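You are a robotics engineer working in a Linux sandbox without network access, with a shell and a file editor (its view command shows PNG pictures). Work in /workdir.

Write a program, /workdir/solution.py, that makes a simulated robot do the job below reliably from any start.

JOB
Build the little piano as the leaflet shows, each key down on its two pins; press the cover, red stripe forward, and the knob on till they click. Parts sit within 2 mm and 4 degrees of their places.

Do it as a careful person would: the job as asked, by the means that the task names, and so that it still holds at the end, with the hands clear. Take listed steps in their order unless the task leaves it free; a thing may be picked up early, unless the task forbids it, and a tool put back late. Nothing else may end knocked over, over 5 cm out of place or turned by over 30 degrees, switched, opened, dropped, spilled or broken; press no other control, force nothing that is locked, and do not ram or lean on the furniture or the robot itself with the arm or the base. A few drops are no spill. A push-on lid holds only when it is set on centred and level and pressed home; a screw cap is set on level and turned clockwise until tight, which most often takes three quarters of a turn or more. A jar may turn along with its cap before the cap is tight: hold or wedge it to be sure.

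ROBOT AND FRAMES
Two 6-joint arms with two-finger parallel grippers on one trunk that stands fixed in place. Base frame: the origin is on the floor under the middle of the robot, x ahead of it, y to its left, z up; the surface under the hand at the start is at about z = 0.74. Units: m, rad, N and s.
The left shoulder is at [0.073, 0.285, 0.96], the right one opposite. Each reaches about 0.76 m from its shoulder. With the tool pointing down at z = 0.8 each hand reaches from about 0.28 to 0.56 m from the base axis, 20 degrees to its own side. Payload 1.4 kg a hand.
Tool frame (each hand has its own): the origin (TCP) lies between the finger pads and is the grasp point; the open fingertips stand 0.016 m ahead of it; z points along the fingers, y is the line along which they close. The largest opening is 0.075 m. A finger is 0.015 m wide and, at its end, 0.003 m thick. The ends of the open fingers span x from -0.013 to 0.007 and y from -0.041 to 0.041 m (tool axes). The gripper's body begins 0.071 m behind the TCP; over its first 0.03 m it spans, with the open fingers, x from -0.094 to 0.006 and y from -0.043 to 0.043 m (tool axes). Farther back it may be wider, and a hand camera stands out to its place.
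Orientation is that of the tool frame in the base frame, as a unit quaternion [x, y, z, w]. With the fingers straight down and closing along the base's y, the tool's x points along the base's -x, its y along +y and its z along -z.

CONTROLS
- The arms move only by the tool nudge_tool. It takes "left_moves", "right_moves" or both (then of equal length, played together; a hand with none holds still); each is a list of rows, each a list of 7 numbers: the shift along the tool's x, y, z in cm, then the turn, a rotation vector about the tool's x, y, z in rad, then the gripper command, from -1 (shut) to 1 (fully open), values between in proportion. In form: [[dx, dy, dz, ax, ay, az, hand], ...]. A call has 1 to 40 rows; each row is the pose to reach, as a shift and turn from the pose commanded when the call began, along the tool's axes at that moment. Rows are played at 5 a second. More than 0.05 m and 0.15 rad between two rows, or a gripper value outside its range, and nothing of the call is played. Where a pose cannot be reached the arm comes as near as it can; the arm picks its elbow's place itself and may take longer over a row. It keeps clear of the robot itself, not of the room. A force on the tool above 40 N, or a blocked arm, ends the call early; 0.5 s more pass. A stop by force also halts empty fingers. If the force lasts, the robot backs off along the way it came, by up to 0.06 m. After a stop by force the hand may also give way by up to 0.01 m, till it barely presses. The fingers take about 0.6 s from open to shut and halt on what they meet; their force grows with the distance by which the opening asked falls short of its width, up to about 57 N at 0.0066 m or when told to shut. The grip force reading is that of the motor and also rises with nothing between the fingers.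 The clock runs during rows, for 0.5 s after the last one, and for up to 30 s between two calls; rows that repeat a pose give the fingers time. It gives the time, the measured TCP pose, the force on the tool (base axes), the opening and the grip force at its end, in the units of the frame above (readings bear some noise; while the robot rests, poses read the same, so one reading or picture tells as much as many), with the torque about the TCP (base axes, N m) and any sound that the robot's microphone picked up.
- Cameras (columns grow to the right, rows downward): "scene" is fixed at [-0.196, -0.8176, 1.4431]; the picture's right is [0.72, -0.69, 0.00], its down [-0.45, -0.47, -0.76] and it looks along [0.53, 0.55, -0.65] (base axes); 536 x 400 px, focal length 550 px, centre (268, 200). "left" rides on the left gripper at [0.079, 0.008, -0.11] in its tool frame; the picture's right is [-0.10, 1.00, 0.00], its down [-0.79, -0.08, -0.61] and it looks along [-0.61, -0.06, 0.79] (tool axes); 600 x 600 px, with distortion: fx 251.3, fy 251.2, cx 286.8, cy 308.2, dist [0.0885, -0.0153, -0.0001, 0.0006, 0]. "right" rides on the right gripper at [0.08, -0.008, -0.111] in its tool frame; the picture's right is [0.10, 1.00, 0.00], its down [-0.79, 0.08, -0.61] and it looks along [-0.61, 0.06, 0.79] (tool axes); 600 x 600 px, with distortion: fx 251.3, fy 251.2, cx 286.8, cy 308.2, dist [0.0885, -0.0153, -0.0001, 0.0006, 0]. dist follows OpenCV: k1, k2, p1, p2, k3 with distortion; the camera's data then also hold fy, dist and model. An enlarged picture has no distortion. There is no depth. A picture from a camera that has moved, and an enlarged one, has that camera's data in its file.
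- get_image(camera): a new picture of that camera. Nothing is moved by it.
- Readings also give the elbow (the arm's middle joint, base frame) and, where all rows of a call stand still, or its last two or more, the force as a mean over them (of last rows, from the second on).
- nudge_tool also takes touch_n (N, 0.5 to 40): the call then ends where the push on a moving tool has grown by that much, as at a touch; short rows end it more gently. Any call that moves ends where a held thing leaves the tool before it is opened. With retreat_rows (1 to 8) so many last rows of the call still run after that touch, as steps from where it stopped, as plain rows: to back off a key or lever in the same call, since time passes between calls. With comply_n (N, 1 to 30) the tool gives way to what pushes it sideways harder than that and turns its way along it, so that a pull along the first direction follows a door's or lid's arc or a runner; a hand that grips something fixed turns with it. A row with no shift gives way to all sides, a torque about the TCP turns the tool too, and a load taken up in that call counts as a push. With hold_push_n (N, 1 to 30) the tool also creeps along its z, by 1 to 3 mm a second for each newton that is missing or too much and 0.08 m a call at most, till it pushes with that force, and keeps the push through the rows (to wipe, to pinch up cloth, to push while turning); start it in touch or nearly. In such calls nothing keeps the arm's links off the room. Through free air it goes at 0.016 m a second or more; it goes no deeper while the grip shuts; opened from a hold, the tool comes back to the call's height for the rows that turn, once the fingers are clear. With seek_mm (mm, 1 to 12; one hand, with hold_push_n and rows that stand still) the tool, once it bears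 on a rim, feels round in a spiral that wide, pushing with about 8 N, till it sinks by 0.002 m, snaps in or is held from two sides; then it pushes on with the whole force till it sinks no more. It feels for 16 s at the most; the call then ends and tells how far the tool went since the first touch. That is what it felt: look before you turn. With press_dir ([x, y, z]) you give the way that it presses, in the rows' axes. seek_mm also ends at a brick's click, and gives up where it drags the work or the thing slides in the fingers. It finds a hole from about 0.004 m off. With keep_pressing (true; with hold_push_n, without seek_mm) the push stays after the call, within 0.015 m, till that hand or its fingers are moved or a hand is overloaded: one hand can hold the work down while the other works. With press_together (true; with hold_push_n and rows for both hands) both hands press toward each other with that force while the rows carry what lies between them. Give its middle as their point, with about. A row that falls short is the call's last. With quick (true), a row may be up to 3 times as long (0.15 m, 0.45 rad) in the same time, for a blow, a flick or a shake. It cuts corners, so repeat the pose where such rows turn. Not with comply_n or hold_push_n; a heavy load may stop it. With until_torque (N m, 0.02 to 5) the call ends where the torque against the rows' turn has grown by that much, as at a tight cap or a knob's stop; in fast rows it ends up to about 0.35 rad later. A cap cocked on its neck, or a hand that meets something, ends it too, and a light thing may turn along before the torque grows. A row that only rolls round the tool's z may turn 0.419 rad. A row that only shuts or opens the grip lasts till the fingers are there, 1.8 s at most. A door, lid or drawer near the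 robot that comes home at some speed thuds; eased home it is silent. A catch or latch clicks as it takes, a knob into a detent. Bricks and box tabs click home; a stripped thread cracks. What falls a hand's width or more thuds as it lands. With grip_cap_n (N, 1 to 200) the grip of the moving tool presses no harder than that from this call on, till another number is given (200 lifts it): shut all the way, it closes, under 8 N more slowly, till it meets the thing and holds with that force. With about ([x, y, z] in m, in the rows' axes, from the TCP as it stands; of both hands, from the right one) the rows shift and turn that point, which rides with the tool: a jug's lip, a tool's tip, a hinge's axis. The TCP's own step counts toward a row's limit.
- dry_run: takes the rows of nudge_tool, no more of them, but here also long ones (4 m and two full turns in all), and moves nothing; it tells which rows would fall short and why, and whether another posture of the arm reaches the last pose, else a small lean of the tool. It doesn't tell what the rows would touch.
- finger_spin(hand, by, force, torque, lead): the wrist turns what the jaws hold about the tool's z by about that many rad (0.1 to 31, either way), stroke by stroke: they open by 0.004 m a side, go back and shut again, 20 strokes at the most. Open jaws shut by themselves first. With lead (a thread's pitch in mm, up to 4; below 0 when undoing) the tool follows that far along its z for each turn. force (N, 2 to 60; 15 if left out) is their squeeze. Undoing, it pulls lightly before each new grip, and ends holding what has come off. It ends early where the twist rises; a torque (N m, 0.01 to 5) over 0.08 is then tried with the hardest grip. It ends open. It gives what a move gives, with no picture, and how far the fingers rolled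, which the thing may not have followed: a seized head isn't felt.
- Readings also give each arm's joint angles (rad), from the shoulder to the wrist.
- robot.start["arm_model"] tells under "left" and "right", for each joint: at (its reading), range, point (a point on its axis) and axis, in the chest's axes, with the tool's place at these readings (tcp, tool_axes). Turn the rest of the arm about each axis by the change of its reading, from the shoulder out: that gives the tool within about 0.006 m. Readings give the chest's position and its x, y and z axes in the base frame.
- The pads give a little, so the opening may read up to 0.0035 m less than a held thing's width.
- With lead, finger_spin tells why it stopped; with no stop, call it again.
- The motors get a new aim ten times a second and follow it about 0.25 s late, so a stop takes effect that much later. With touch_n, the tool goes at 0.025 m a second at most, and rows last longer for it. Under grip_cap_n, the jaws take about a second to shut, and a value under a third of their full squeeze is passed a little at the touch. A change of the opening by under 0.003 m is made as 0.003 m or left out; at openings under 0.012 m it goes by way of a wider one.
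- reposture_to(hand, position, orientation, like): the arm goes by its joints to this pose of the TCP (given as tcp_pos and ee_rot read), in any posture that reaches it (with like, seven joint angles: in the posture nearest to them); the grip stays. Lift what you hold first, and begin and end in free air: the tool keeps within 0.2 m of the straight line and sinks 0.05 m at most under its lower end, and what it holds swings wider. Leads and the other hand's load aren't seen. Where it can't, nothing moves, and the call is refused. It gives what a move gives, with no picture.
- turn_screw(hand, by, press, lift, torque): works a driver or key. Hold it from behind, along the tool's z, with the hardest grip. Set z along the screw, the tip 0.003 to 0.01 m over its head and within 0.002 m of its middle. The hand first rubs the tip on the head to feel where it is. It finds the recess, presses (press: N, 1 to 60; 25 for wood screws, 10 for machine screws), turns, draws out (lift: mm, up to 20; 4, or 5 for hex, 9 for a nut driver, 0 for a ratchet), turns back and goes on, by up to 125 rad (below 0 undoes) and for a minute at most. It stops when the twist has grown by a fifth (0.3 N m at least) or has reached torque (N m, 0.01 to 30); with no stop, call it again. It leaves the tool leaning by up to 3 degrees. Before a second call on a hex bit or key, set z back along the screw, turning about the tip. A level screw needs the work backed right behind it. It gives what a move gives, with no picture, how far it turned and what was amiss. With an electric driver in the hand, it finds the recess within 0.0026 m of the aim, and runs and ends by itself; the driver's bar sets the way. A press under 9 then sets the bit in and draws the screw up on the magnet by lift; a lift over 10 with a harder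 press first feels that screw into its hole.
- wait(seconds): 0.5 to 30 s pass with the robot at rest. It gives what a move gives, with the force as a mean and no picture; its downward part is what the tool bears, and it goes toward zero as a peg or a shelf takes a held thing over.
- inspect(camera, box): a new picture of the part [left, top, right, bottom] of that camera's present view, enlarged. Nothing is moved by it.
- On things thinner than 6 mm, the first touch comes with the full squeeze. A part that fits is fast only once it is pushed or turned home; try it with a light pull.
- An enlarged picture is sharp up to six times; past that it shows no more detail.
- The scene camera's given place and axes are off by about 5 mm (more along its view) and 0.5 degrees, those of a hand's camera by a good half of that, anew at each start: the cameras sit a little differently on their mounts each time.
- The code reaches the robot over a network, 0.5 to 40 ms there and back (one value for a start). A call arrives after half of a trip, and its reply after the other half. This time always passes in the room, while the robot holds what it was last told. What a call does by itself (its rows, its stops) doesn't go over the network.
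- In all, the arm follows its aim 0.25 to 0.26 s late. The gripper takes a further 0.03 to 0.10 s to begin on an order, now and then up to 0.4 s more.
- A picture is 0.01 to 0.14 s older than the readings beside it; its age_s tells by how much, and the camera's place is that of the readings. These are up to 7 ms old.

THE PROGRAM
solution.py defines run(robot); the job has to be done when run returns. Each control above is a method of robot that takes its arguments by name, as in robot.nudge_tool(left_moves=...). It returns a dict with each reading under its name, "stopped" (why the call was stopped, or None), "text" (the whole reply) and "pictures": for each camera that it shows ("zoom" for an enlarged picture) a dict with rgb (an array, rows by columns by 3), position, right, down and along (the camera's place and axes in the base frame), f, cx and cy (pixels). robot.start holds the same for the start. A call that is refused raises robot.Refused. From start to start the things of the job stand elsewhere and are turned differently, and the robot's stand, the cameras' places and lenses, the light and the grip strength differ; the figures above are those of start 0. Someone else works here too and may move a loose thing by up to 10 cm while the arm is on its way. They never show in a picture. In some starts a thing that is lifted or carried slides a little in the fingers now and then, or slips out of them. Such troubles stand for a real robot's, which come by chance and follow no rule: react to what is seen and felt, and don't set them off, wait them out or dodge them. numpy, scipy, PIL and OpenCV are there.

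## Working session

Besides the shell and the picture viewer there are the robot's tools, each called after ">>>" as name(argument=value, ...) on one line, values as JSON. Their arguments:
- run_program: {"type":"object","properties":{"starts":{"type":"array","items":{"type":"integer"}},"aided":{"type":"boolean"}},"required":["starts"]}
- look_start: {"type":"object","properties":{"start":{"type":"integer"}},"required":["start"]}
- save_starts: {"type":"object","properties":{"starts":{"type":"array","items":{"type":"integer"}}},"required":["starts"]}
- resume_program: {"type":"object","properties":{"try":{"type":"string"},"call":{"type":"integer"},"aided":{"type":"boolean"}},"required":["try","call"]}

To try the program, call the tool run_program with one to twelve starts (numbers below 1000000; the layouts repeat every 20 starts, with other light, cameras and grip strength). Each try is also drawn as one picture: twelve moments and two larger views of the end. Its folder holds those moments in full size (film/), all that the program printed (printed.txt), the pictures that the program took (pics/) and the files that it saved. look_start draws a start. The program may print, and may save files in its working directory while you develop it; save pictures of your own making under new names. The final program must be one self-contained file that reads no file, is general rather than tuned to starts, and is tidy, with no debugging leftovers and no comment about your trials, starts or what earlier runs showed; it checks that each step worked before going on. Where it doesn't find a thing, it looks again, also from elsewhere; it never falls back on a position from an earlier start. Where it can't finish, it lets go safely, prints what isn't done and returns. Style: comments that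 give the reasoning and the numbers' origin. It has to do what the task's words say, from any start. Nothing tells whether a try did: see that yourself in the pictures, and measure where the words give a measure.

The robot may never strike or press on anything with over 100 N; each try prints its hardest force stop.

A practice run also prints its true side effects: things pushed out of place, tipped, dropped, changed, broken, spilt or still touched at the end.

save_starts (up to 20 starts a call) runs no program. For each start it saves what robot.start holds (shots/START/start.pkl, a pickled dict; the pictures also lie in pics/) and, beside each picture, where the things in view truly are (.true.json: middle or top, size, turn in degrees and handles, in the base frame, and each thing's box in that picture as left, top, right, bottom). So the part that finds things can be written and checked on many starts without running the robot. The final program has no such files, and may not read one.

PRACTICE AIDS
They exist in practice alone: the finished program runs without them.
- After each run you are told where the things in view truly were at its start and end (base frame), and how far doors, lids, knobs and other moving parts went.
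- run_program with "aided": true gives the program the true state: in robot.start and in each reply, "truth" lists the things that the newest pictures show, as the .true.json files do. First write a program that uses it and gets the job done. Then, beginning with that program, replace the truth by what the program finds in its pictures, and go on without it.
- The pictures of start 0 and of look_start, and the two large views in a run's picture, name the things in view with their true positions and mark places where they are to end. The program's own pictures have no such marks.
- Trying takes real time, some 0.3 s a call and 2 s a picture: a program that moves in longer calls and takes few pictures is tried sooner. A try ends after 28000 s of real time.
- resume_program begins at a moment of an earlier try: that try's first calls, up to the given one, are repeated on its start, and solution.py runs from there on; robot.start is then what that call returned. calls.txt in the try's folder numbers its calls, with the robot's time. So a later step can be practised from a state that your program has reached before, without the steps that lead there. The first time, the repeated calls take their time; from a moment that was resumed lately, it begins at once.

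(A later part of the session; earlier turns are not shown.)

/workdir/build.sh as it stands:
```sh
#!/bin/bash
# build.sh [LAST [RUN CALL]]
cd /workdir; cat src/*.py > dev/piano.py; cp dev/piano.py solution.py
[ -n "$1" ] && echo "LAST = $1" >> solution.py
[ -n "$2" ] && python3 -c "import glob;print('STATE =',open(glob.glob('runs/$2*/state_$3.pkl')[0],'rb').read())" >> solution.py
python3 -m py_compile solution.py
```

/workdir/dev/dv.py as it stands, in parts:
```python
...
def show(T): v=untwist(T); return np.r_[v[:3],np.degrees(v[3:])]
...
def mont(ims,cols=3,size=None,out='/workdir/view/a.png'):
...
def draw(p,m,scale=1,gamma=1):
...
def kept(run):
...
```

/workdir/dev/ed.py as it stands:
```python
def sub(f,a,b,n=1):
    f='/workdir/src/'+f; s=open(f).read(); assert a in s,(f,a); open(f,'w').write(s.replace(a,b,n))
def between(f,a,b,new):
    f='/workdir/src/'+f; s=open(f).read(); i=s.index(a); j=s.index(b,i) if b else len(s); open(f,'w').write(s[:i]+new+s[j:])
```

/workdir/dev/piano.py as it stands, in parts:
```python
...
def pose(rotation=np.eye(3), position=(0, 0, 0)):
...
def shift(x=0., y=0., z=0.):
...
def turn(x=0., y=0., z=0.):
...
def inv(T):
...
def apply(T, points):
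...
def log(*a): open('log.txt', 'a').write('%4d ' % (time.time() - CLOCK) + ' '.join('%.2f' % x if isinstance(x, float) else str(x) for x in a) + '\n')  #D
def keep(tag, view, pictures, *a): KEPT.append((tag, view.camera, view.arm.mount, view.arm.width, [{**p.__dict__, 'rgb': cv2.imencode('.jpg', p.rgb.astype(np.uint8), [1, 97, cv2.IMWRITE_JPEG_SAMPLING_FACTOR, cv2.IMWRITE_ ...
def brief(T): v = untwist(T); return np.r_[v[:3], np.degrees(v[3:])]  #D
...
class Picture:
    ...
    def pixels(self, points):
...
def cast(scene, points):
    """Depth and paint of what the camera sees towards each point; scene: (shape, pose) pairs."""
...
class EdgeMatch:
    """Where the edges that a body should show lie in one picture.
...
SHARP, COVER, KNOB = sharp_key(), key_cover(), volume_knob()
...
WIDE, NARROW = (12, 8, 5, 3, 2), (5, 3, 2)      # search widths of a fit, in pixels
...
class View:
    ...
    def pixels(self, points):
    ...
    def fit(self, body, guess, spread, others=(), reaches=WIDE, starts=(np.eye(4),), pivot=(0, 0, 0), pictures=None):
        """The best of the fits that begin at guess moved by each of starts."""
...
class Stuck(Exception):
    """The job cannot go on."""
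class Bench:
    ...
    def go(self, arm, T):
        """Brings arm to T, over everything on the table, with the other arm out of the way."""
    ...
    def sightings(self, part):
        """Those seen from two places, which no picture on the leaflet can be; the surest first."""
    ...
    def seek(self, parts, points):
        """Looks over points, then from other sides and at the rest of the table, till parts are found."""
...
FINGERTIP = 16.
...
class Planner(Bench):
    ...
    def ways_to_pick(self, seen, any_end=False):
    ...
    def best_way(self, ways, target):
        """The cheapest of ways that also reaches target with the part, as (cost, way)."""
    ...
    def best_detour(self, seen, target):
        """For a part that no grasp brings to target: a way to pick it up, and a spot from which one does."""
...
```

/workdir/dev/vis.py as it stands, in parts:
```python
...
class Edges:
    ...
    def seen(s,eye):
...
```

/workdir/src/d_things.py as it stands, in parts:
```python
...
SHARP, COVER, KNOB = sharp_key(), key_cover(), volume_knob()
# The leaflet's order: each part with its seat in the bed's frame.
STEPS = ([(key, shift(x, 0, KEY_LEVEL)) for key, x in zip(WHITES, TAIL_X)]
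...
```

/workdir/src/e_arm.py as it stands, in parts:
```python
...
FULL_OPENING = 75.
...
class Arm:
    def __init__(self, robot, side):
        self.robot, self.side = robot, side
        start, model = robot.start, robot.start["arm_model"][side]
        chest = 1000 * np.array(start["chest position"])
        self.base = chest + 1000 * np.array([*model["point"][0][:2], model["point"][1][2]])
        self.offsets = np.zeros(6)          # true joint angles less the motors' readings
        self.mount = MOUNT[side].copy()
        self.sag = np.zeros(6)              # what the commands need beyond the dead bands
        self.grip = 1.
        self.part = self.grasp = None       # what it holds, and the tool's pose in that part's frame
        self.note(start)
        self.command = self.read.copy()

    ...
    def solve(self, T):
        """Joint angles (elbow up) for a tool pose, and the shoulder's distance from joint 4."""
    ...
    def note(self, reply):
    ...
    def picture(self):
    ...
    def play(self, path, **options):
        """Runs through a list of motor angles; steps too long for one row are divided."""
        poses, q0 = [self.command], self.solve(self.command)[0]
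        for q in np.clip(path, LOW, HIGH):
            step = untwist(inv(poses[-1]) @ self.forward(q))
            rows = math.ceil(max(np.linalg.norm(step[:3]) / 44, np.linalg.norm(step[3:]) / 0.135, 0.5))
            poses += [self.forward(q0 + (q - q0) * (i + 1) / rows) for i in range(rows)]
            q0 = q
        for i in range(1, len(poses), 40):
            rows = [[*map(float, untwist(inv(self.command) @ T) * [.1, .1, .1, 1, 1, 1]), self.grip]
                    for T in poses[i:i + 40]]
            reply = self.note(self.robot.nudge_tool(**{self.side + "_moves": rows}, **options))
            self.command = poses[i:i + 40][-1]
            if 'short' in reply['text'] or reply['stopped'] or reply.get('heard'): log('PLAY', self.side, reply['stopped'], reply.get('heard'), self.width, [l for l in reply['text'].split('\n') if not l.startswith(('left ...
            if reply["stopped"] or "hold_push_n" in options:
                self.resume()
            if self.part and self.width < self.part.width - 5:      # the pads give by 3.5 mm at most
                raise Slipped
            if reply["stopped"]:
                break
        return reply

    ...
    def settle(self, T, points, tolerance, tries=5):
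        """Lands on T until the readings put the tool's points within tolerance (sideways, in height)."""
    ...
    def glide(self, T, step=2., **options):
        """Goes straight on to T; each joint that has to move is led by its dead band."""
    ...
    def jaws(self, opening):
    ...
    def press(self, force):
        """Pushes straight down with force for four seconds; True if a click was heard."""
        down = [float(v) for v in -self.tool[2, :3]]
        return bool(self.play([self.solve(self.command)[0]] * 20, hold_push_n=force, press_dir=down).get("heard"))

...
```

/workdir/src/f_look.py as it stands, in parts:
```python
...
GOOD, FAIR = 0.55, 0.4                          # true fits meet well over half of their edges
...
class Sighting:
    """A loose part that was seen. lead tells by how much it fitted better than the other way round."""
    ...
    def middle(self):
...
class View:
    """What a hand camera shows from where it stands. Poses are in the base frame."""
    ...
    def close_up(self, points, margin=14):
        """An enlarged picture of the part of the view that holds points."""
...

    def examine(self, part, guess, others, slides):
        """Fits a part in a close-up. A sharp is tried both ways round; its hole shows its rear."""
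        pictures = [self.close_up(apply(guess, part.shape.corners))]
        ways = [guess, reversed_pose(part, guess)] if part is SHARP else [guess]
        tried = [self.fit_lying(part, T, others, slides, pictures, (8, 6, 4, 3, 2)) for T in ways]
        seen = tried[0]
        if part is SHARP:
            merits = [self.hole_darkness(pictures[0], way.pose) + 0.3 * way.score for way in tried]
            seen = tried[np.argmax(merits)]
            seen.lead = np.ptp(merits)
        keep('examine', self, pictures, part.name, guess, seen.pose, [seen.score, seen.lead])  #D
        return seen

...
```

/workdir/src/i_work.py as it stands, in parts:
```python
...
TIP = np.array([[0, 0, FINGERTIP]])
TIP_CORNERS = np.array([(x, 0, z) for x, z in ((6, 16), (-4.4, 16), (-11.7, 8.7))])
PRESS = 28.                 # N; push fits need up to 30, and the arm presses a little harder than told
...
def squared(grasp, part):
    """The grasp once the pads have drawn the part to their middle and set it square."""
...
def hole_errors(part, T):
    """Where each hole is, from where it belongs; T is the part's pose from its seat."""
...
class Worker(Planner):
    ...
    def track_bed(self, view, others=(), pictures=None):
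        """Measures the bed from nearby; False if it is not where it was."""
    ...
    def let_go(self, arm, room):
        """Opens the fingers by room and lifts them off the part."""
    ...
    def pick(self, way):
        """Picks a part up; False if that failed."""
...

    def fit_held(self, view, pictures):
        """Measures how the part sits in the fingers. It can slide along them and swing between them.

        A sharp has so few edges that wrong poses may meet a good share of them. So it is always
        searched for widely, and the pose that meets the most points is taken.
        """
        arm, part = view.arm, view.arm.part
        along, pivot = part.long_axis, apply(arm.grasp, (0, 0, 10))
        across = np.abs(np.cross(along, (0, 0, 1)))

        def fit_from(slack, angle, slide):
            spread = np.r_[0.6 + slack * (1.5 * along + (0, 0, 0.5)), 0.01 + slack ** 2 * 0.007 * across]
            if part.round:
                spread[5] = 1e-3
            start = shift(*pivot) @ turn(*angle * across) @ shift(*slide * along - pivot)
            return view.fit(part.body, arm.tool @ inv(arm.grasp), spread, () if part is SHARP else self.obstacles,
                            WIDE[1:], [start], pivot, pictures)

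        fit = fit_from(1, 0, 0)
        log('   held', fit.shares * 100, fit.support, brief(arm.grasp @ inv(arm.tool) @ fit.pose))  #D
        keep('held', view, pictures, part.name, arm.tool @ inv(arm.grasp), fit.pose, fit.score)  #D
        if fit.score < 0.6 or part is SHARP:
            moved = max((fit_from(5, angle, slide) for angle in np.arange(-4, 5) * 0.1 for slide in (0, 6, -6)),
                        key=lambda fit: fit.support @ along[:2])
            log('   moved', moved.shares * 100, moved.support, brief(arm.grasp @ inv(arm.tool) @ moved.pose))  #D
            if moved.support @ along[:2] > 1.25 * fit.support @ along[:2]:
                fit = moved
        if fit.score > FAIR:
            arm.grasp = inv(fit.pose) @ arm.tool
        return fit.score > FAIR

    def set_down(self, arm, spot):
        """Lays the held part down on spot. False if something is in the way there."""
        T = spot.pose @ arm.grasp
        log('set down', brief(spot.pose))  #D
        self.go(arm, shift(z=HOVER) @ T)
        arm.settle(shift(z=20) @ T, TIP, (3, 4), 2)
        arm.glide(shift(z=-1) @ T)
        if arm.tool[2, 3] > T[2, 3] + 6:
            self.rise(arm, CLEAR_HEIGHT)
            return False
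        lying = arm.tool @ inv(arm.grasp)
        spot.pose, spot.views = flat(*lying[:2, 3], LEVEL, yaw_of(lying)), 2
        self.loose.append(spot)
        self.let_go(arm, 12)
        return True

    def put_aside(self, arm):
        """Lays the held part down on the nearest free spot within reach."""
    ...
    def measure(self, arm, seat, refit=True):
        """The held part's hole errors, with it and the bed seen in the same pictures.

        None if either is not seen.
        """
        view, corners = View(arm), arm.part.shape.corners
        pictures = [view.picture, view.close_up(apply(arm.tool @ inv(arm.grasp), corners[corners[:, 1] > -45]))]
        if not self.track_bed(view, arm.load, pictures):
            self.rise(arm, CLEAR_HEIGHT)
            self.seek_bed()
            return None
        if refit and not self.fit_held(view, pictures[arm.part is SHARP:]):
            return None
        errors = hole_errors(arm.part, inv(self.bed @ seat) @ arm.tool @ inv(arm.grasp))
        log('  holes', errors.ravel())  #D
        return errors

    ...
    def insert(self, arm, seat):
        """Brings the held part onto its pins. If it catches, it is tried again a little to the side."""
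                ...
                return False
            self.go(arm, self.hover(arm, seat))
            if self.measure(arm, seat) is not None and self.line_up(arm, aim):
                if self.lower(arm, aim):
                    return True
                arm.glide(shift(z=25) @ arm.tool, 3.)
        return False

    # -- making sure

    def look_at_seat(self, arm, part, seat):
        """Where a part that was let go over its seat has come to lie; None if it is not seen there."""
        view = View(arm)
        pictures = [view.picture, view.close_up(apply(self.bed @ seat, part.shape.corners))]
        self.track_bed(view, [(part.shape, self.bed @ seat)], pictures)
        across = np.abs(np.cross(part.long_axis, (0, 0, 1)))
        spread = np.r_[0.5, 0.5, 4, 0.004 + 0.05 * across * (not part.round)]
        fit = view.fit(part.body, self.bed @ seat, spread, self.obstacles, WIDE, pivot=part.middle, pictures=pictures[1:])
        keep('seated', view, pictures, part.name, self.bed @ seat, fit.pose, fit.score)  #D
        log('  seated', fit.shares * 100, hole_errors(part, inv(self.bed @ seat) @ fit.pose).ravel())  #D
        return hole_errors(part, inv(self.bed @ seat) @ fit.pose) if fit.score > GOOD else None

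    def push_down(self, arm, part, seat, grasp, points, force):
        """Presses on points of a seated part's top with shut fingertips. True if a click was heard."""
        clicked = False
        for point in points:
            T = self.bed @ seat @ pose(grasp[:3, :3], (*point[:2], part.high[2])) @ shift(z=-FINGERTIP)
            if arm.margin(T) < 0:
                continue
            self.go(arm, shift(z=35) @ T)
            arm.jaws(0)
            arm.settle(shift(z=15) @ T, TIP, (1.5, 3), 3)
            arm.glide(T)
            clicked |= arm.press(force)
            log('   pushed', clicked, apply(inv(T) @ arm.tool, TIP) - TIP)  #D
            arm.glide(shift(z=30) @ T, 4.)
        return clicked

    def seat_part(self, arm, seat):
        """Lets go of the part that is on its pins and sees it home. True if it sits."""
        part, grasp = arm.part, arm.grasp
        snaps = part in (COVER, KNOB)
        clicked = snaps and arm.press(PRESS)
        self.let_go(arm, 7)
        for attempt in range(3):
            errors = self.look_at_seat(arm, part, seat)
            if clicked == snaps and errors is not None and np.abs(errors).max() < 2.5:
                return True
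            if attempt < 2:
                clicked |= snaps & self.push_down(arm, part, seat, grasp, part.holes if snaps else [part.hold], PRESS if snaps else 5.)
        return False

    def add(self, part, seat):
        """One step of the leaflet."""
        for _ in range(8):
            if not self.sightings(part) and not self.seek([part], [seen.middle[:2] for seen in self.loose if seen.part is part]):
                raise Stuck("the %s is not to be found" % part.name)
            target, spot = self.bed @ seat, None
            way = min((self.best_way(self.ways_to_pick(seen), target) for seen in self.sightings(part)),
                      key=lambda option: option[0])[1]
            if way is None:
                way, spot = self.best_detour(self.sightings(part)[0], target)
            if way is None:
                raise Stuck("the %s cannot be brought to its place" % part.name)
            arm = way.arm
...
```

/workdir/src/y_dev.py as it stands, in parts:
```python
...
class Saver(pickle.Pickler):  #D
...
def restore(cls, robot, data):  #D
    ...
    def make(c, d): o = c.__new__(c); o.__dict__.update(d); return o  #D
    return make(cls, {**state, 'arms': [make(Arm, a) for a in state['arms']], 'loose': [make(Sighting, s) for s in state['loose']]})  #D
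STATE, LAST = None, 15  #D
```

View /workdir/view/a.png

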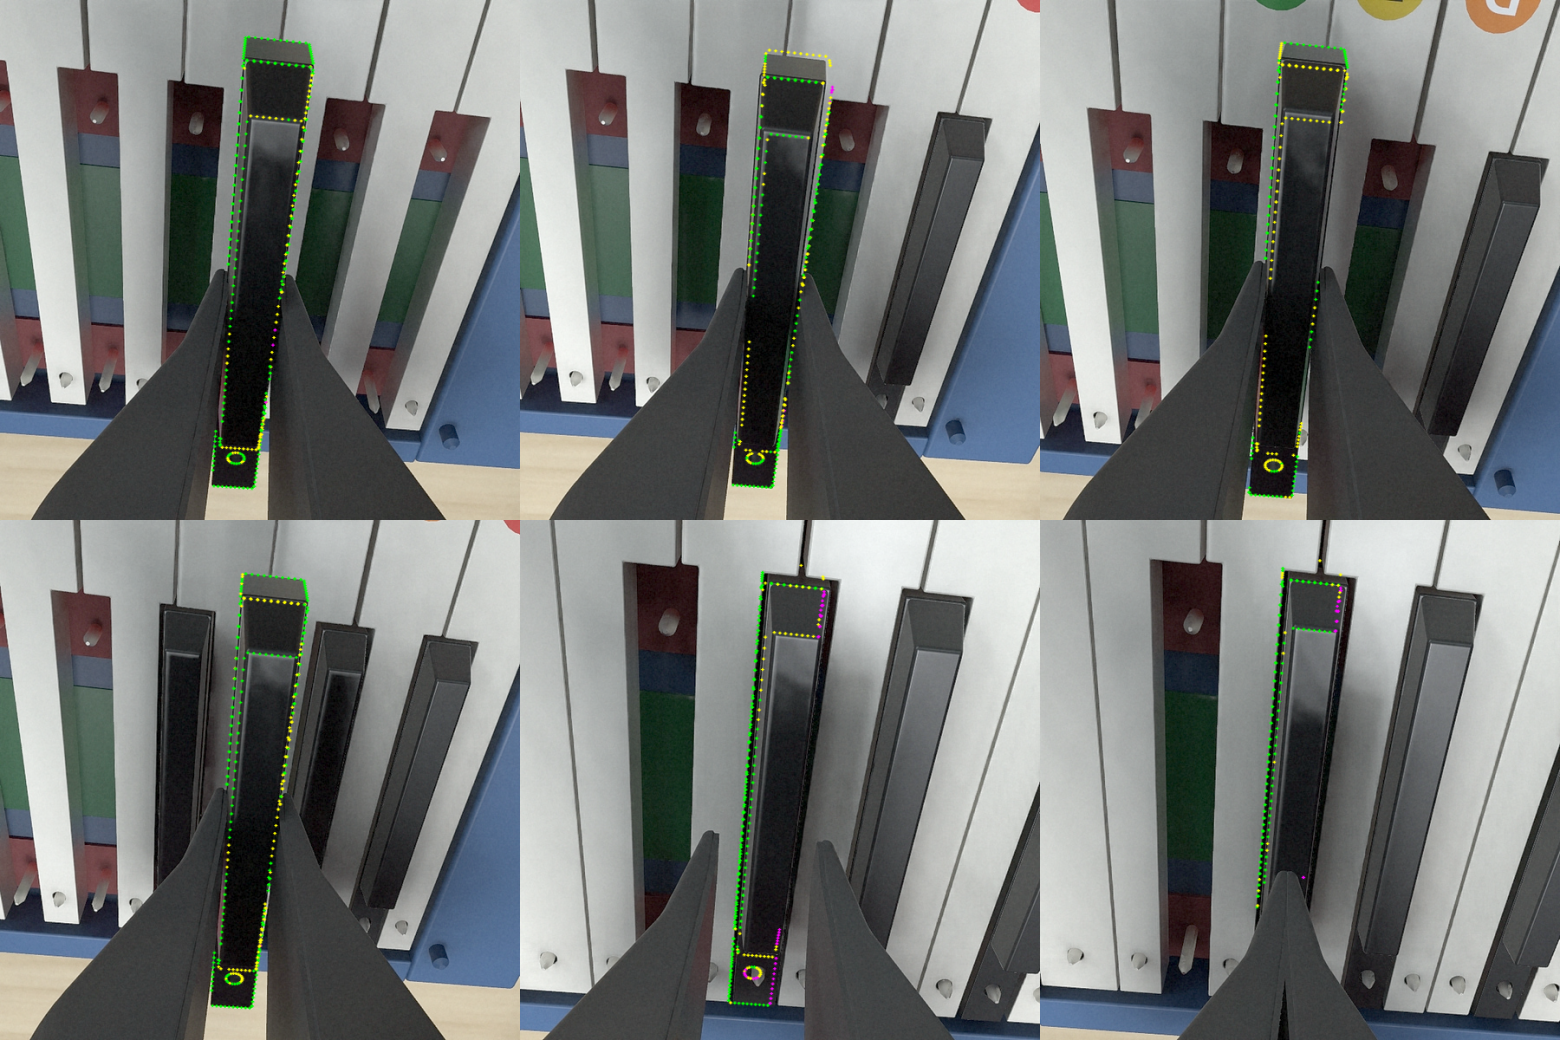

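```bash
cd /workdir/dev; grep "held\|moved\|pick " ../runs/026_start28/log.txt | awk '/pick .* back/{print;getline;getline;print}' | cut -c1-150 | head -30; cat > t32.py <<'E'
from dv import *
K=[k for k in kept('026') if k[0]=='held' and k[3]=='sharp']
tag,v,P,name,guess,T,sc=K[1]; part=SHARP
pivot=np.array([0,14,16.]); along=part.long_axis; across=np.array([1.,0,0])
res=[]
for angle in np.arange(-4,5)*.05:
  for slide in range(-9,10,3):
    slack=5
    spread = np.r_[0.6 + slack * (1.5 * along + (0, 0, 0.5)), 0.01 + slack ** 2 * 0.007 * across]
    start = shift(*pivot) @ turn(*angle * across) @ shift(*slide * along - pivot)
    f=v.fit(part.body,guess,spread,(),WIDE[1:],[start],pivot,P)
    res.append((f.support[1],f.support[0],angle,slide,show(inv(guess)@f.pose),f.pose))
res.sort(key=lambda r:-r[0])
for r in res[:14]: print(np.round(r[:4],2),r[4])
p=P[-1]
mont([draw(p,EdgeMatch(p,part.body,inv(v.camera)@r[5],v.hand,5),2,gamma=.6)[:,400:800] for r in (res[0],res[3],res[8])]+[cv2.resize((255*(p.rgb/255)**.6).astype(np.uint8),None,fx=2,fy=2)[:,400:800]],4)
print(p.rgb.shape,p.scale)
E
python3 t32.py
```

```text
 131 pick C left back0 pitch0 slant0 cost0.0 room 20.00
 138    at pick [-1.  -1.  -0.1]
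 156 pick D left back0 pitch0 slant0 cost0.0 room 20.00
 167    held [77.1 78.1] [148.   39.1] [ 0.   0.4  2.  -0.2 -0.  -0.1]
 180 pick E left back0 pitch0 slant0 cost0.0 room 20.00
 193    held [89.6 78.1] [161.7  39.5] [-0.1  0.   0.1 -0.1  0.4  0.3]
 209 pick F left back0 pitch0 slant0 cost0.0 room 20.00
 222    held [90.  78.9] [179.   41.2] [-0.1 -0.2  0.9 -0.6  0.5  0.1]
 231 pick G left back0 pitch0 slant0 cost0.0 room 20.00
 244    held [86.2 68.4] [161.1  34.3] [-0.  -0.1  0.7 -0.1  0.2  0.2]
 259 pick A left back0 pitch10 slant0 cost0.3 room 20.00
 272    held [75.6 84.7] [112.7  50.8] [-0.1  0.3  0.5  0.5  0.6  0.3]
 287 pick B right back0 pitch0 slant0 cost0.0 room 20.00
 300    held [77.7 78.1] [107.9  39.1] [ 0.1 -0.4  0.8 -0.2 -0.   0.2]
 315 pick top C right back0 pitch0 slant0 cost0.0 room 14.30
 328    held [77.2 74.2] [88.7 32. ] [ 0.1 -1.4  0.4 -0.3 -0.   0. ]
 341 pick sharp right back0 pitch0 slant0 cost0.0 room 20.00
 353    held [92.6 87.3] [221.7  52.8] [ 0.  -0.   1.5 -0.8  0.1 -0. ]
 367 pick sharp right back0 pitch0 slant0 cost0.0 room 20.00
 379    held [76.9 78.4] [134.6  32. ] [-0.4  2.   0.8 -2.3  0.1 -0.2]
 408 pick sharp right back0 pitch0 slant0 cost0.0 room 20.00
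 418    held [92.1 88.1] [217.   51.6] [ 0.2 -0.4  0.7 -0.3 -0.3  0.2]
 434 pick sharp right back0 pitch0 slant0 cost0.0 room 20.00
 443    held [90.  82.2] [208.7  46.1] [ 0.1  3.3 -0.9 -1.4 -0.1 -0. ]
[ 21.82 135.22  -0.15  -6.  ] [  0.22  -7.62   4.95 -11.93  -0.14   0.24]
[ 18.75 139.51   0.    -3.  ] [ 0.3   0.79  5.92 -5.7  -0.04 -0.18]
[ 18.75 150.18   0.05   0.  ] [ 0.31  0.78  5.93 -5.71 -0.04 -0.2 ]
[ 18.75 146.14   0.05  -6.  ] [ 0.32  0.8   5.88 -5.68 -0.06 -0.21]
[ 17.37 143.69  -0.05   9.  ] [ 0.16  4.22  4.74 -6.9  -0.08  0.17]
[ 17.1 140.9   0.2  -3. ] [ 0.28  0.8   5.89 -5.67 -0.06 -0.12]
[ 16.84 144.83   0.15  -6.  ] [ 0.22  0.82  5.81 -5.65 -0.1   0.05]
[ 16.42 140.15   0.1    0.  ] [ 0.29  0.79  5.9  -5.67 -0.05 -0.15]
[ 16.21 138.3    0.    -6.  ] [ 0.38  4.29  4.52 -6.83 -0.28 -0.19]
[ 16.15 138.02  -0.15   9.  ] [ 0.4   4.27  4.58 -6.84 -0.3  -0.22]
[ 16.13 136.34   0.2    6.  ] [ 0.37  4.28  4.55 -6.84 -0.27 -0.18]
[ 16.12 137.67  -0.05  -3.  ] [ 0.39  4.27  4.59 -6.86 -0.28 -0.2 ]
[ 16.03 151.85   0.     9.  ] [ 0.15  4.29  4.53 -6.79 -0.08  0.18]
[ 15.92 141.58  -0.05   0.  ] [ 0.33  0.82  5.81 -5.67 -0.08 -0.23]
(600, 600, 3) 2.866533864541833
```

View /workdir/view/a.png

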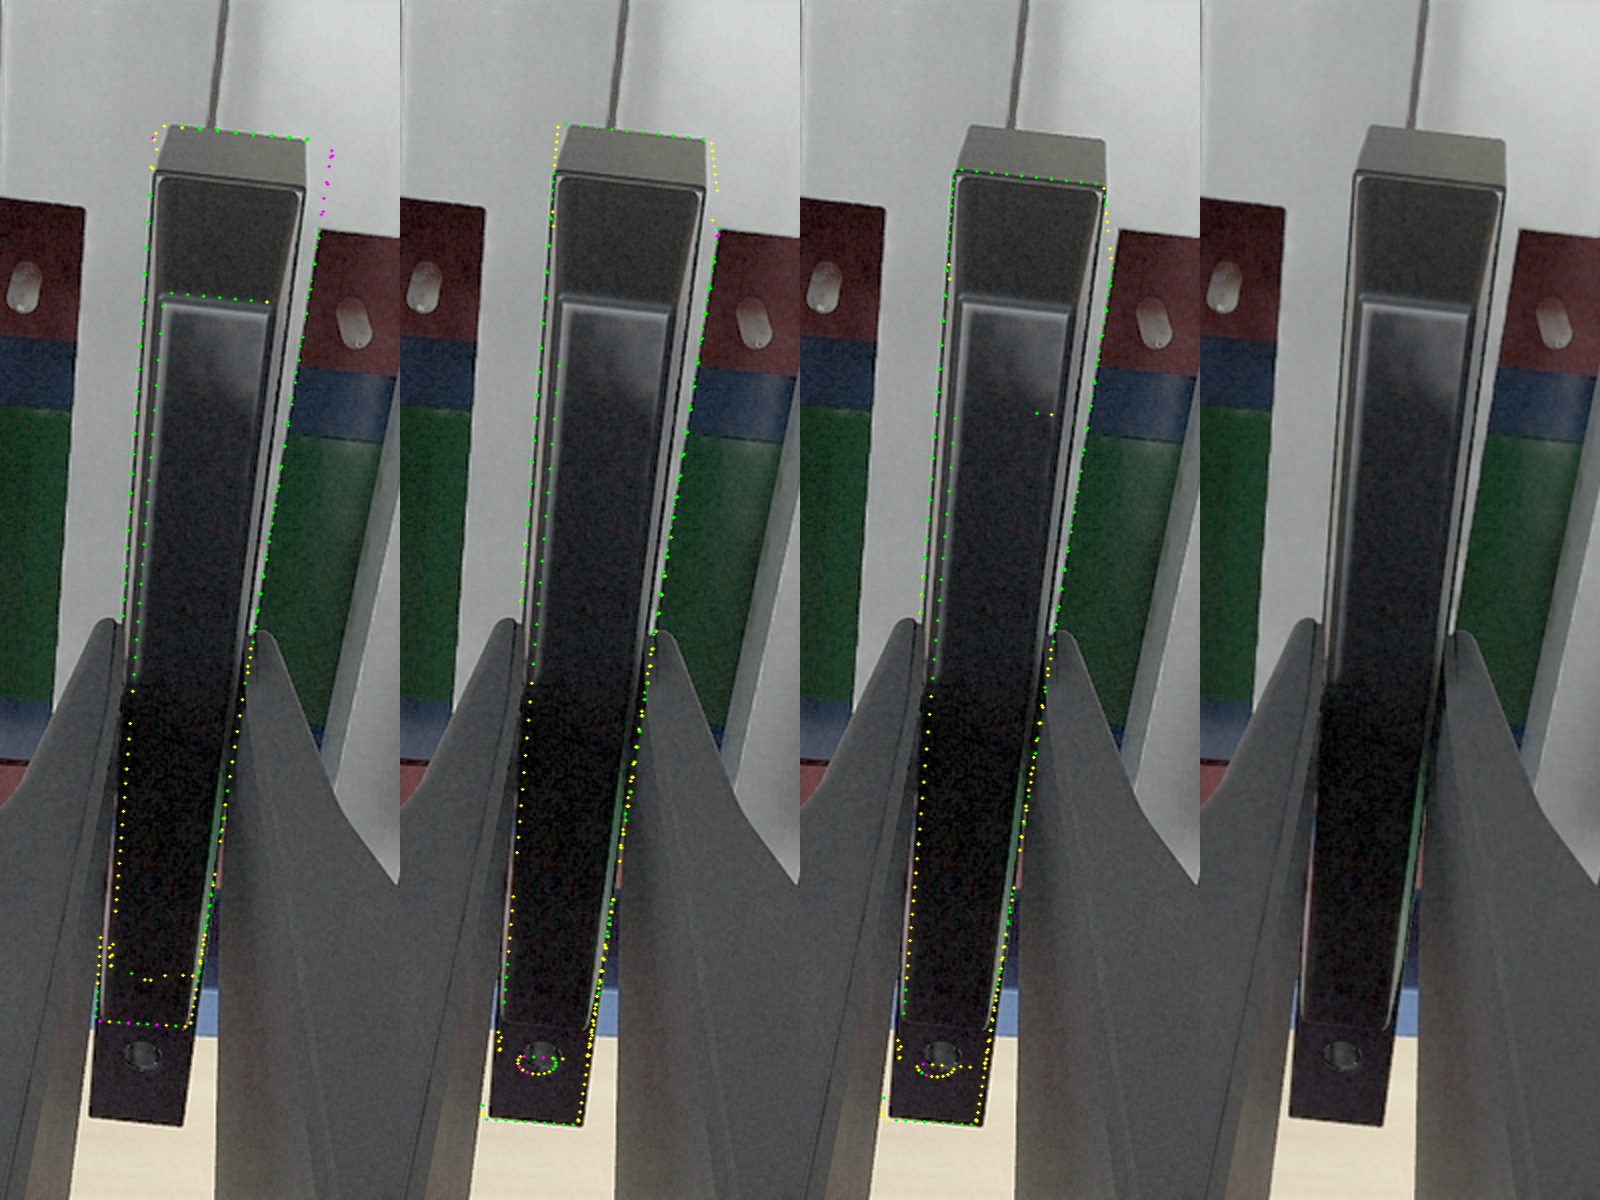

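```bash
cd /workdir/dev; cat t30.py; ls ../runs | tail -8; cat > t33.py <<'E'
from dv import *
CROSS=np.array([(0,-39,0),(0,-39,16),(0,-33.6,27.6),(0,46.8,27.6),(0,76.8,16)])
def likely(v,p,T,pivot,count=6):
    T=inv(v.camera)@T
    edges=CROSS[cast([(SHARP.shape,T)],apply(T,CROSS))[0]>apply(T,CROSS)[:,2]-1]
    look=cv2.GaussianBlur(np.log(p.rgb.mean(2)+12),(0,0),2*p.scale,sigmaY=0.5*p.scale)
    steps=np.tanh(np.abs(np.gradient(look,axis=0))*p.scale/0.15)
    slides=np.stack(np.meshgrid(0,np.arange(-14,14,.3),np.arange(-7,7,.4)),-1).reshape(-1,1,3)
    out=[]
    for a in np.arange(-.45,.45,.01):
        swing=shift(*pivot)@turn(x=a)@shift(*-pivot)
        px=p.pixels(apply(T,apply(swing,edges)+slides)).astype(np.float32)
        m=cv2.remap(steps,px[...,0],px[...,1],cv2.INTER_LINEAR).sum(1)
        out.append((m.max(),a,shift(*slides[m.argmax(),0])@swing))
    s=np.array([o[0] for o in out])
    peaks=[o for i,o in enumerate(out) if o[0]>=s[max(0,i-2):i+3].max()]
    return sorted(peaks,key=lambda o:-o[0])[:count]
if __name__=='__main__':
  for run in sys.argv[1:]:
    for k in kept(run):
        if k[0]=='held' and k[3]=='sharp':
            tag,v,P,name,guess,T,sc=k; p=P[-1]; pivot=np.array([0,14,16.])
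            t=time.time(); C=likely(v,p,guess,pivot); print(run,'old',show(shift(*-pivot)@inv(guess)@T@shift(*pivot)),round(time.time()-t,2))
            for m,a,S in C[:4]:
                f=v.fit(SHARP.body,guess@S,[.6,1,1,.02,.01,.01],(),(3,2,2),pivot=pivot,pictures=[p])
                print('   %.2f'%m,show(shift(*-pivot)@S@shift(*pivot))[1:4],f.support.round(),show(shift(*-pivot)@inv(guess)@f.pose@shift(*pivot)))
E
python3 t33.py 026
```

```text
from dv import *
import piano
piano.log=lambda *a: print(*a) if V else None
V=False
def fake(v,guess,part):
    v.arm=type('A',(),{})(); v.arm.tool=v.camera@inv(v.mount); v.arm.part=part; v.arm.grasp=inv(guess)@v.arm.tool; v.arm.mount=v.mount; v.arm.width=v.width
if __name__=='__main__':
  K=[k for k in kept('024') if k[0]=='held' and k[3]=='sharp']; w=state('024',391); rng=np.random.default_rng(0)
  for i in (0,4,7,10,13):
    tag,v,P,name,guess,T,sc=K[i]; row=[]
    for k in range(6):
        d=shift(0,14,16)@twist(np.array([0,5,3,.15,0,0])*rng.normal(size=6)*(k>0))@shift(0,-14,-16)
        fake(v,T@d,SHARP); V=k==0; t=time.time(); ok=w.fit_held(v,P[-1:]); e=hole_errors(SHARP,inv(T)@v.arm.tool@inv(v.arm.grasp))
        print('  ',ok,show(d)[1:4],e.ravel(),round(time.time()-t,1))
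019_start3
020_start8
021_start8
022_start8
023_start8
024_start8
025_start8
026_start28
026 old [ 0.07  0.21  1.29 -0.84  0.13 -0.03] 0.11
   4.66 [-0.2   3.   -1.72] [212.  50.] [ 0.12 -0.04  2.39 -1.68 -0.18 -0.01]
   3.57 [  2.2    6.6  -13.75] [77. 20.] [  0.09   2.15   6.57 -13.94   0.43  -0.09]
   3.51 [13.9  -3.   16.04] [93.  6.] [ 0.22 13.74 -2.97 15.46 -0.39 -0.12]
   3.48 [ -1.1    6.6  -11.46] [85. 19.] [  0.07  -1.12   6.42 -11.48   0.49  -0.09]
026 old [-0.3   2.59  0.24 -2.31  0.12 -0.23] 0.11
   4.68 [ 3.4  -1.   -1.15] [138.  48.] [ 0.11  3.52 -1.8  -1.12 -0.38  0.26]
   3.83 [  5.2    4.2  -14.32] [51. 22.] [  0.08   5.05   4.32 -14.54   0.33   0.08]
   3.80 [ 0.4   3.8  -4.58] [134.  31.] [ 0.19  0.26  4.54 -4.47 -0.09 -0.01]
   3.41 [-1.4   6.6  25.21] [48. 35.] [ 0.46 -1.8   7.79 23.72  0.25 -0.58]
026 old [ 0.42  1.06 -0.61  3.25  0.36  0.45] 0.11
   4.28 [ 1.9  -4.6   5.73] [158.  38.] [ 0.25  1.66 -3.59  5.72 -1.55  0.28]
   4.09 [ 1.    6.2  -9.74] [55. 23.] [-0.36  1.33  5.08 -9.69  0.92  0.12]
   4.03 [  1.3    3.   -11.46] [49. 23.] [ -0.11   2.05   2.25 -10.39   0.6   -0.21]
   4.01 [-1.7   3.4   1.72] [63. 31.] [-0.08 -1.67  3.16  1.68  0.61 -0.23]
026 old [ 0.08 -0.32  0.58 -0.27 -0.26  0.18] 0.11
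   4.52 [-0.8   2.6  -1.15] [203.  50.] [ 0.1  -0.44  1.27 -0.81 -0.46  0.22]
   3.82 [ 4.   -6.2   3.44] [74. 31.] [ 0.01  2.89 -4.69  2.27 -0.15  0.35]
   3.82 [  8.8    3.8  -20.05] [80.  9.] [ -0.01   8.61   4.18 -20.37   0.28   0.11]
   3.77 [-4.4   3.4  24.06] [69. 26.] [ 0.12 -4.18  3.11 23.34 -0.25  0.24]
026 old [ 0.12  3.68 -1.21 -1.42 -0.05 -0.  ] 0.11
   4.54 [ 4.3  -3.4  -0.57] [173.  51.] [ 0.06  3.89 -2.21 -0.68  0.25 -0.02]
   3.69 [  4.6    5.   -14.32] [91. 22.] [  0.02   4.57   5.23 -14.52   0.7   -0.04]
   3.64 [  4.     4.6  -17.19] [78. 25.] [  0.08   4.24   4.42 -16.86   0.6   -0.11]
   3.52 [ 1.9   6.6  -7.45] [168.  15.] [ 0.26  1.65  7.68 -7.67  0.17 -0.33]
```

```bash
cd /workdir/dev; python3 t33.py 023 024 | awk '/old/{n=0;print;next} n++<2'
```

```text
023 old [-0. -0.  0.  0.  0.  0.] 0.12
   2.15 [ 13.     6.6  -12.61] [62.  0.] [ -0.18  13.01   5.53 -10.66  -0.36   0.18]
   2.00 [ 6.7   5.8  -3.44] [73. 16.] [ 0.18  7.41  5.79 -3.82 -0.87  0.25]
023 old [-0.  0.  0.  0.  0.  0.] 0.12
   2.13 [ 13.     6.6  -12.03] [63. 16.] [ -0.12  13.16   6.13 -11.7   -0.46   0.13]
   2.00 [-1.1   2.2  25.21] [10.  3.] [-0.23 -1.45  2.15 25.2  -0.09  0.02]
024 old [ 0.01 -0.31  0.39 -0.38 -0.05  0.33] 0.11
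   4.75 [ 0.4 -1.   0. ] [194.  29.] [ 0.   -0.24  0.26 -0.32 -0.02  0.33]
   3.86 [  1.     5.4  -14.32] [107.  24.] [ -0.07   1.14   5.34 -13.89   0.12   0.15]
024 old [ 0.01  0.94  9.49 -9.04  0.33  0.02] 0.11
   4.75 [ 0.4 -1.   0. ] [194.  29.] [ 0.   -0.24  0.26 -0.32 -0.02  0.33]
   3.86 [  1.     5.4  -14.32] [107.  24.] [ -0.07   1.14   5.34 -13.89   0.12   0.15]
024 old [ 0.67 -0.11 -0.81  0.54  0.25 -0.  ] 0.12
   4.24 [-1.7  -7.    1.72] [111.  33.] [ 0.   -1.62 -7.07  1.91 -0.1  -0.16]
   4.02 [ 1.6  -0.6  -5.73] [58. 19.] [ 0.28  2.15 -1.11 -5.59 -0.06  0.15]
024 old [ 0.09  5.45 -5.9  -4.99 -0.17  0.65] 0.11
   4.24 [-1.7  -7.    1.72] [111.  33.] [ 0.   -1.62 -7.07  1.91 -0.1  -0.16]
   4.02 [ 1.6  -0.6  -5.73] [58. 19.] [ 0.28  2.15 -1.11 -5.59 -0.06  0.15]
024 old [ 0.02  0.22  0.02  0.12 -0.09  0.01] 0.11
   4.62 [ 0.7  -1.4   0.57] [116.  44.] [ 0.    0.26 -0.01  0.21 -0.04  0.02]
   4.38 [-0.5   3.8  -1.72] [118.  53.] [ 0.02 -0.02  1.67 -1.04 -0.18  0.04]
024 old [-0.71 -0.17 -0.04 -0.53 -1.24  0.29] 0.11
   4.20 [-1.1   6.6   0.57] [56. 36.] [ 0.07 -1.73  8.42  0.08 -0.52  0.16]
   3.97 [-1.7  -2.2  10.89] [65. 64.] [-0.15 -1.95 -1.92 10.59  0.46  0.14]
024 old [  0.2    1.33   2.54 -18.08  -0.2    1.05] 0.12
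   4.20 [-1.1   6.6   0.57] [56. 36.] [ 0.07 -1.73  8.42  0.08 -0.52  0.16]
   3.97 [-1.7  -2.2  10.89] [65. 64.] [-0.15 -1.95 -1.92 10.59  0.46  0.14]
024 old [ 0.02  0.16 -0.4  -0.07  0.01  0.12] 0.12
   4.52 [ 0.4 -1.4  0. ] [152.  44.] [ 0.01  0.19 -0.46  0.06  0.03  0.13]
   4.05 [-2.3   5.8  -2.86] [170.  35.] [ 0.11 -1.24  2.43 -1.42 -0.47  0.15]
024 old [ 0.48  0.16  0.11  0.43 -0.16  0.19] 0.12
   4.58 [ 1.   -2.2   1.15] [108.  53.] [ 0.35  0.71 -1.6   0.96 -0.71  0.36]
   4.02 [-1.4  -2.6  11.46] [37. 53.] [ 0.39 -1.05 -2.94 11.17 -0.63  0.51]
024 old [  0.02  -0.35   1.04 -15.68  -0.36   0.52] 0.12
   4.58 [ 1.   -2.2   1.15] [108.  53.] [ 0.35  0.71 -1.6   0.96 -0.71  0.36]
   4.02 [-1.4  -2.6  11.46] [37. 53.] [ 0.39 -1.05 -2.94 11.17 -0.63  0.51]
024 old [-0.03 -2.87  3.69 -1.11 -0.18 -0.17] 0.12
   4.74 [-2.9   3.8  -1.15] [200.  45.] [ 0.01 -3.07  4.69 -1.19 -0.35 -0.18]
   3.81 [-6.2   4.2  22.35] [86. 28.] [ 0.02 -6.32  4.31 21.7  -0.5  -0.1 ]
024 old [-0.14 -0.97  1.94 -0.88  0.74 -0.12] 0.25
   4.68 [-0.8   4.2  -0.57] [46. 39.] [ 0.19 -1.4   5.59 -0.96 -0.18 -0.13]
   4.17 [-1.7   5.8  -2.86] [47. 28.] [ 0.12 -1.4   5.12 -1.37  0.   -0.06]
024 old [  0.05   2.26   1.63 -16.65  -0.08   1.05] 0.12
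   4.68 [-0.8   4.2  -0.57] [46. 39.] [ 0.19 -1.4   5.59 -0.96 -0.18 -0.13]
   4.17 [-1.7   5.8  -2.86] [47. 28.] [ 0.12 -1.4   5.12 -1.37  0.   -0.06]
024 old [ 0.03 -0.27 -0.03  0.04  0.05  0.37] 0.12
   4.65 [ 0.1  -1.4   0.57] [120.  44.] [ 0.02 -0.22 -0.16  0.12  0.11  0.38]
   3.93 [-4.4   5.4  21.77] [59. 24.] [ 0.1  -4.37  5.42 21.29 -0.25  0.44]
024 old [ 0.75 -0.25  0.23 -0.37 -0.09  0.45] 0.12
   4.12 [-1.1   6.2   1.72] [35. 40.] [-0.18 -1.72  7.95  1.19  0.78 -0.23]
   4.06 [ 0.4 -1.   0. ] [56. 45.] [ 0.13 -0.2   0.1  -0.18 -0.66 -0.08]
024 old [  0.15   9.63   1.18 -22.53  -0.33   0.61] 0.12
   4.12 [-1.1   6.2   1.72] [35. 40.] [-0.18 -1.72  7.95  1.19  0.78 -0.23]
   4.06 [ 0.4 -1.   0. ] [56. 45.] [ 0.13 -0.2   0.1  -0.18 -0.66 -0.08]
```

```bash
cd /workdir/dev; cat > e1.py <<'E'
from ed import *
sub('f_look.py','''    def examine(self''','''    def likely_slips(self, picture, T, pivot):
        """Moves of a held sharp at T that put its crosswise edges on steps in the picture; the best first.

        Its long edges are no guide, since those of the slots behind it look just like them.
        """
        T = inv(self.camera) @ T
        edges = SHARP_PROFILE[cast([(SHARP.shape, T)], apply(T, SHARP_PROFILE))[0] > apply(T, SHARP_PROFILE)[:, 2] - 1]
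        look = cv2.GaussianBlur(np.log(picture.rgb.mean(2) + 12), (0, 0), 2 * picture.scale, sigmaY=0.5 * picture.scale)
        steps = np.tanh(np.abs(np.gradient(look, axis=0)) * picture.scale / 0.15)
        slides = np.stack(np.meshgrid(0, np.arange(-14, 14, 0.3), np.arange(-8, 8, 0.4)), -1).reshape(-1, 3)
        merits, moves = [], []
        for angle in np.arange(-0.45, 0.45, 0.01):
            swing = shift(*pivot) @ turn(x=angle) @ shift(*-pivot)
            pixels = picture.pixels(apply(T, apply(swing, edges) + slides[:, None])).astype(np.float32)
            merit = cv2.remap(steps, pixels[..., 0], pixels[..., 1], cv2.INTER_LINEAR).sum(1) - 0.03 * np.abs(slides[:, 2])
            merits.append(merit.max())
            moves.append(shift(*slides[merit.argmax()]) @ swing)
        return [moves[i] for i in np.argsort(merits)[::-1] if merits[i] == max(merits[max(0, i - 2):i + 3])]

    def examine(self''')
sub('d_things.py','''# The leaflet's order''','''SHARP_PROFILE = np.array([(0, -39, 0), (0, -39, 16), (0, -33.6, 27.6), (0, 46.8, 27.6), (0, 76.8, 16)])
# The leaflet's order''')
between('i_work.py','    def fit_held','    def set_down','''    def fit_held(self, view, pictures):
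        """Measures how the part sits in the fingers. It can slide along them and swing between them."""
        arm, part = view.arm, view.arm.part
        guess, pivot = arm.tool @ inv(arm.grasp), apply(arm.grasp, (0, 0, 10))
        along, across = part.long_axis, np.abs(np.cross(part.long_axis, (0, 0, 1)))

        def spread(slide, sink, swing):
            return np.r_[0.6 + slide * along + (0, 0, sink), ((0.01 + swing * across)[:2]), 1e-3 if part.round else 0.01]

        if part is SHARP:
            fit = max((view.fit(part.body, guess, spread(6, 1, 0.05), (), (3, 2, 2), [start], pivot, pictures[1:])
                       for start in view.likely_slips(pictures[1], guess, pivot)[:4]), key=lambda fit: fit.support.prod())
        else:
            fit = view.fit(part.body, guess, spread(1.5, 0.5, 0.007), self.obstacles, WIDE[1:], pivot=pivot, pictures=pictures)
            log('   held', fit.shares * 100, fit.support, brief(inv(guess) @ fit.pose))  #D
            if fit.score < 0.65:
                starts = [shift(*pivot) @ turn(*angle * across) @ shift(*slide * along - pivot)
                          for angle in (0, 0.1, -0.1, 0.2, -0.2, 0.35, -0.35) for slide in (0, 6, -6)]
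                moved = view.fit(part.body, guess, spread(8, 3, 0.2), self.obstacles, WIDE[1:], starts, pivot, pictures)
                fit = moved if moved.score > fit.score + 0.05 else fit
        log('   hold', fit.shares * 100, fit.support, brief(inv(guess) @ fit.pose))  #D
        keep('held', view, pictures, part.name, guess, fit.pose, fit.score)  #D
        if fit.score > FAIR:
            arm.grasp = inv(fit.pose) @ arm.tool
        return fit.score > FAIR

''')
sub('i_work.py','pictures[arm.part is SHARP:]','pictures')
between('i_work.py','    # -- making sure',None,'''    # -- making sure

    def feel(self, arm, part, seat, grasp, point, force=0.):
        """How high a point of a part's top stands above its place, felt with shut fingertips.

        They are aimed 6 mm too low, which makes some 4 N; with force they then press that hard.
        """
        T = self.bed @ seat @ pose(grasp[:3, :3], (*point[:2], part.high[2])) @ shift(z=-FINGERTIP)
        arm.jaws(0)
        if np.linalg.norm((apply(arm.tool, TIP) - apply(T, TIP))[0, :2]) > 4:
            self.go(arm, shift(z=35) @ T)
            arm.settle(shift(z=20) @ T, TIP, (2, 3), 3)
        lowest = apply(T, TIP_CORNERS)[:, 2].min() - apply(T, TIP)[0, 2]
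        arm.glide(shift(z=-6 - lowest) @ T, 3.)
        if force:
            arm.press(force)
        height = apply(inv(self.bed @ seat) @ arm.tool, TIP_CORNERS)[:, 2].min() - part.high[2]
        log('  felt', height, arm.clicks, arm.reply[arm.side + '_wrist_force'])  #D
        arm.glide(shift(z=25) @ arm.tool, 6.)
        return height

    def looks_seated(self, arm, part, seat):
        view = View(arm)
        pictures = [view.picture, view.close_up(apply(self.bed @ seat, part.shape.corners))]
        self.track_bed(view, [(part.shape, self.bed @ seat)], pictures)
        across = np.abs(np.cross(part.long_axis, (0, 0, 1)))
        spread = np.r_[0.5, 0.5, 4, 0.004 + 0.05 * across * (not part.round)]
        fit = view.fit(part.body, self.bed @ seat, spread, self.obstacles, WIDE, pivot=part.middle, pictures=pictures[1:])
        keep('seated', view, pictures, part.name, self.bed @ seat, fit.pose, fit.score)  #D
        log('  seated', fit.shares * 100, hole_errors(part, inv(self.bed @ seat) @ fit.pose).ravel())  #D
        return fit.score > GOOD and np.abs(hole_errors(part, inv(self.bed @ seat) @ fit.pose)).max() < 2.5

    def seat_part(self, arm, seat):
        """Lets go of the part that is on its pins and sees it home. Gives how high it stays above its seat."""
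        part, grasp = arm.part, arm.grasp
        hold = apply(grasp, TIP)[0]
        if part not in (COVER, KNOB):
            self.let_go(arm, 7)
            if part is not SHARP:
                self.looks_seated(arm, part, seat)  #D
            return self.feel(arm, part, seat, grasp, (0, hold[1]))
        arm.clicks = 0
        arm.press(PRESS)
        log('  pressed', arm.clicks, hole_errors(part, inv(self.bed @ seat) @ arm.tool @ inv(grasp)).ravel())  #D
        self.let_go(arm, 7)
        self.looks_seated(arm, part, seat)  #D
        heights = [self.feel(arm, part, seat, grasp, point * 0.85, PRESS) for point in part.holes]
        self.looks_seated(arm, part, seat)  #D
        return max(heights, key=abs)

    def take_back(self, arm, part, grasp, T):
        """Grips a part that has stayed on top of its pins, at about T, and lifts it off."""
        arm.jaws(part.width + 9)
        arm.settle(shift(z=25) @ T @ grasp, TIP, (1.5, 3), 3)
        arm.glide(T @ grasp, 3.)
        arm.part, arm.grasp = part, squared(inv(T) @ arm.tool, part)
        arm.jaws(0)
        arm.glide(shift(z=30) @ arm.tool, 3.)

    def put_in(self, arm, seat):
        """Puts the held part in its seat; failing that, it is laid aside."""
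        part = arm.part
        for _ in range(3):
            if not self.insert(arm, seat):
                break
            grasp = arm.grasp
            height = self.seat_part(arm, seat)
            if abs(height) < 2.5:       # one that rests on a pin's point stands 5 mm or more higher
                return True
            self.take_back(arm, part, grasp, self.bed @ seat @ shift(z=max(height, 0)))
        self.put_aside(arm)
        return False

    def add(self, part, seat):
        """One step of the leaflet."""
        for _ in range(8):
            if not self.sightings(part) and not self.seek([part], [seen.middle[:2] for seen in self.loose if seen.part is part]):
                raise Stuck("the %s is not to be found" % part.name)
            target, spot = self.bed @ seat, None
            way = min((self.best_way(self.ways_to_pick(seen), target) for seen in self.sightings(part)),
                      key=lambda option: option[0])[1]
            if way is None:
                way, spot = self.best_detour(self.sightings(part)[0], target)
            if way is None:
                raise Stuck("the %s cannot be brought to its place" % part.name)
            arm = way.arm
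            try:
                if not self.pick(way):
                    continue
                if spot:
                    if not self.set_down(arm, spot):
                        self.put_aside(arm)
                elif self.put_in(arm, seat):
                    self.piano.append((part.shape, seat))
                    return
            except Slipped:
                log('SLIPPED', brief(arm.tool))  #D
                lost = Sighting(part, arm.tool @ inv(arm.grasp), 0.)
                lost.views, arm.part = 0, None
                self.loose.append(lost)
                arm.jaws(FULL_OPENING)
        raise Stuck("the %s would not go in" % part.name)


''')
sub('e_arm.py','''        self.note(start)''','''        self.clicks = 0
        self.note(start)''')
sub('e_arm.py','''            if reply["stopped"] or "hold''','''            self.clicks += "snap" in str(reply.get("heard")) or "click" in str(reply.get("heard"))
            if reply["stopped"] or "hold''')
sub('e_arm.py','''for four seconds; True if a click was heard."""''','''for four seconds."""''')
sub('e_arm.py','''        return bool(self.play([self.solve(self.command)[0]] * 20, hold_push_n=force, press_dir=down).get("heard"))''','''        self.play([self.solve(self.command)[0]] * 20, hold_push_n=force, press_dir=down)''')
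sub('y_dev.py',"[make(Arm, a) for a","[make(Arm, {'clicks': 0, **a}) for a")
E
python3 e1.py; cd ..; ./build.sh 15 026 432
```

```text
(no output)
```

>>> resume_program(try="026_start28", call=432)

```text
start 28: the program ran to its end; ended at 901 s after 188 calls; force stops 0; side effects: none; picture: runs/027_start28/film.png
truly, at the start (base frame, m): key bed middle [0.405, 0.003, 0.765], turned -17.0 degrees; c note key middle [0.32, 0.288, 0.752], turned -1.0 degrees; sharp key middle [0.417, -0.207, 0.758], turned -87.0 degrees; d note key middle [0.528, 0.288, 0.752], turned 1.0 degrees; sharp key middle [0.418, -0.253, 0.758], turned -90.0 degrees; e note key middle [0.268, 0.288, 0.752], turned 1.0 degrees; f note key middle [0.424, 0.288, 0.752], turned 2.0 degrees; sharp key middle [0.418, -0.299, 0.758], turned -89.0 degrees; g note key middle [0.372, 0.288, 0.752], turned 0.0 degrees; sharp key middle [0.419, -0.345, 0.758], turned -91.0 degrees; a note key middle [0.476, 0.288, 0.752], turned -1.0 degrees; sharp key middle [0.419, -0.391, 0.758], turned -88.0 degrees; b note key middle [0.27, -0.281, 0.752], turned 180.0 degrees; top c note key middle [0.322, -0.28, 0.752], turned -178.0 degrees; key cover middle [0.531, -0.298, 0.754], turned -89.0 degrees; volume knob middle [0.398, 0.413, 0.753], turned -90.0 degrees
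truly, at the end (base frame, m): key bed middle [0.349, -0.016, 0.765], turned -89.0 degrees; c note key middle [0.342, 0.05, 0.767], turned -89.0 degrees; sharp key middle [0.368, -0.055, 0.773], turned -89.0 degrees; d note key middle [0.342, 0.027, 0.767], turned -89.0 degrees; sharp key middle [0.368, -0.082, 0.773], turned -90.0 degrees; e note key middle [0.342, 0.003, 0.767], turned -89.0 degrees; f note key middle [0.343, -0.021, 0.767], turned -90.0 degrees; sharp key middle [0.367, 0.013, 0.773], turned -89.0 degrees; g note key middle [0.343, -0.044, 0.767], turned -90.0 degrees; sharp key middle [0.367, 0.041, 0.773], turned -89.0 degrees; a note key middle [0.343, -0.067, 0.767], turned -89.0 degrees; sharp key middle [0.368, -0.028, 0.773], turned -90.0 degrees; b note key middle [0.344, -0.091, 0.767], turned -90.0 degrees; top c note key middle [0.344, -0.114, 0.767], turned -89.0 degrees; key cover middle [0.421, -0.031, 0.788], turned -89.0 degrees; volume knob middle [0.33, 0.085, 0.788], turned -108.0 degrees
```

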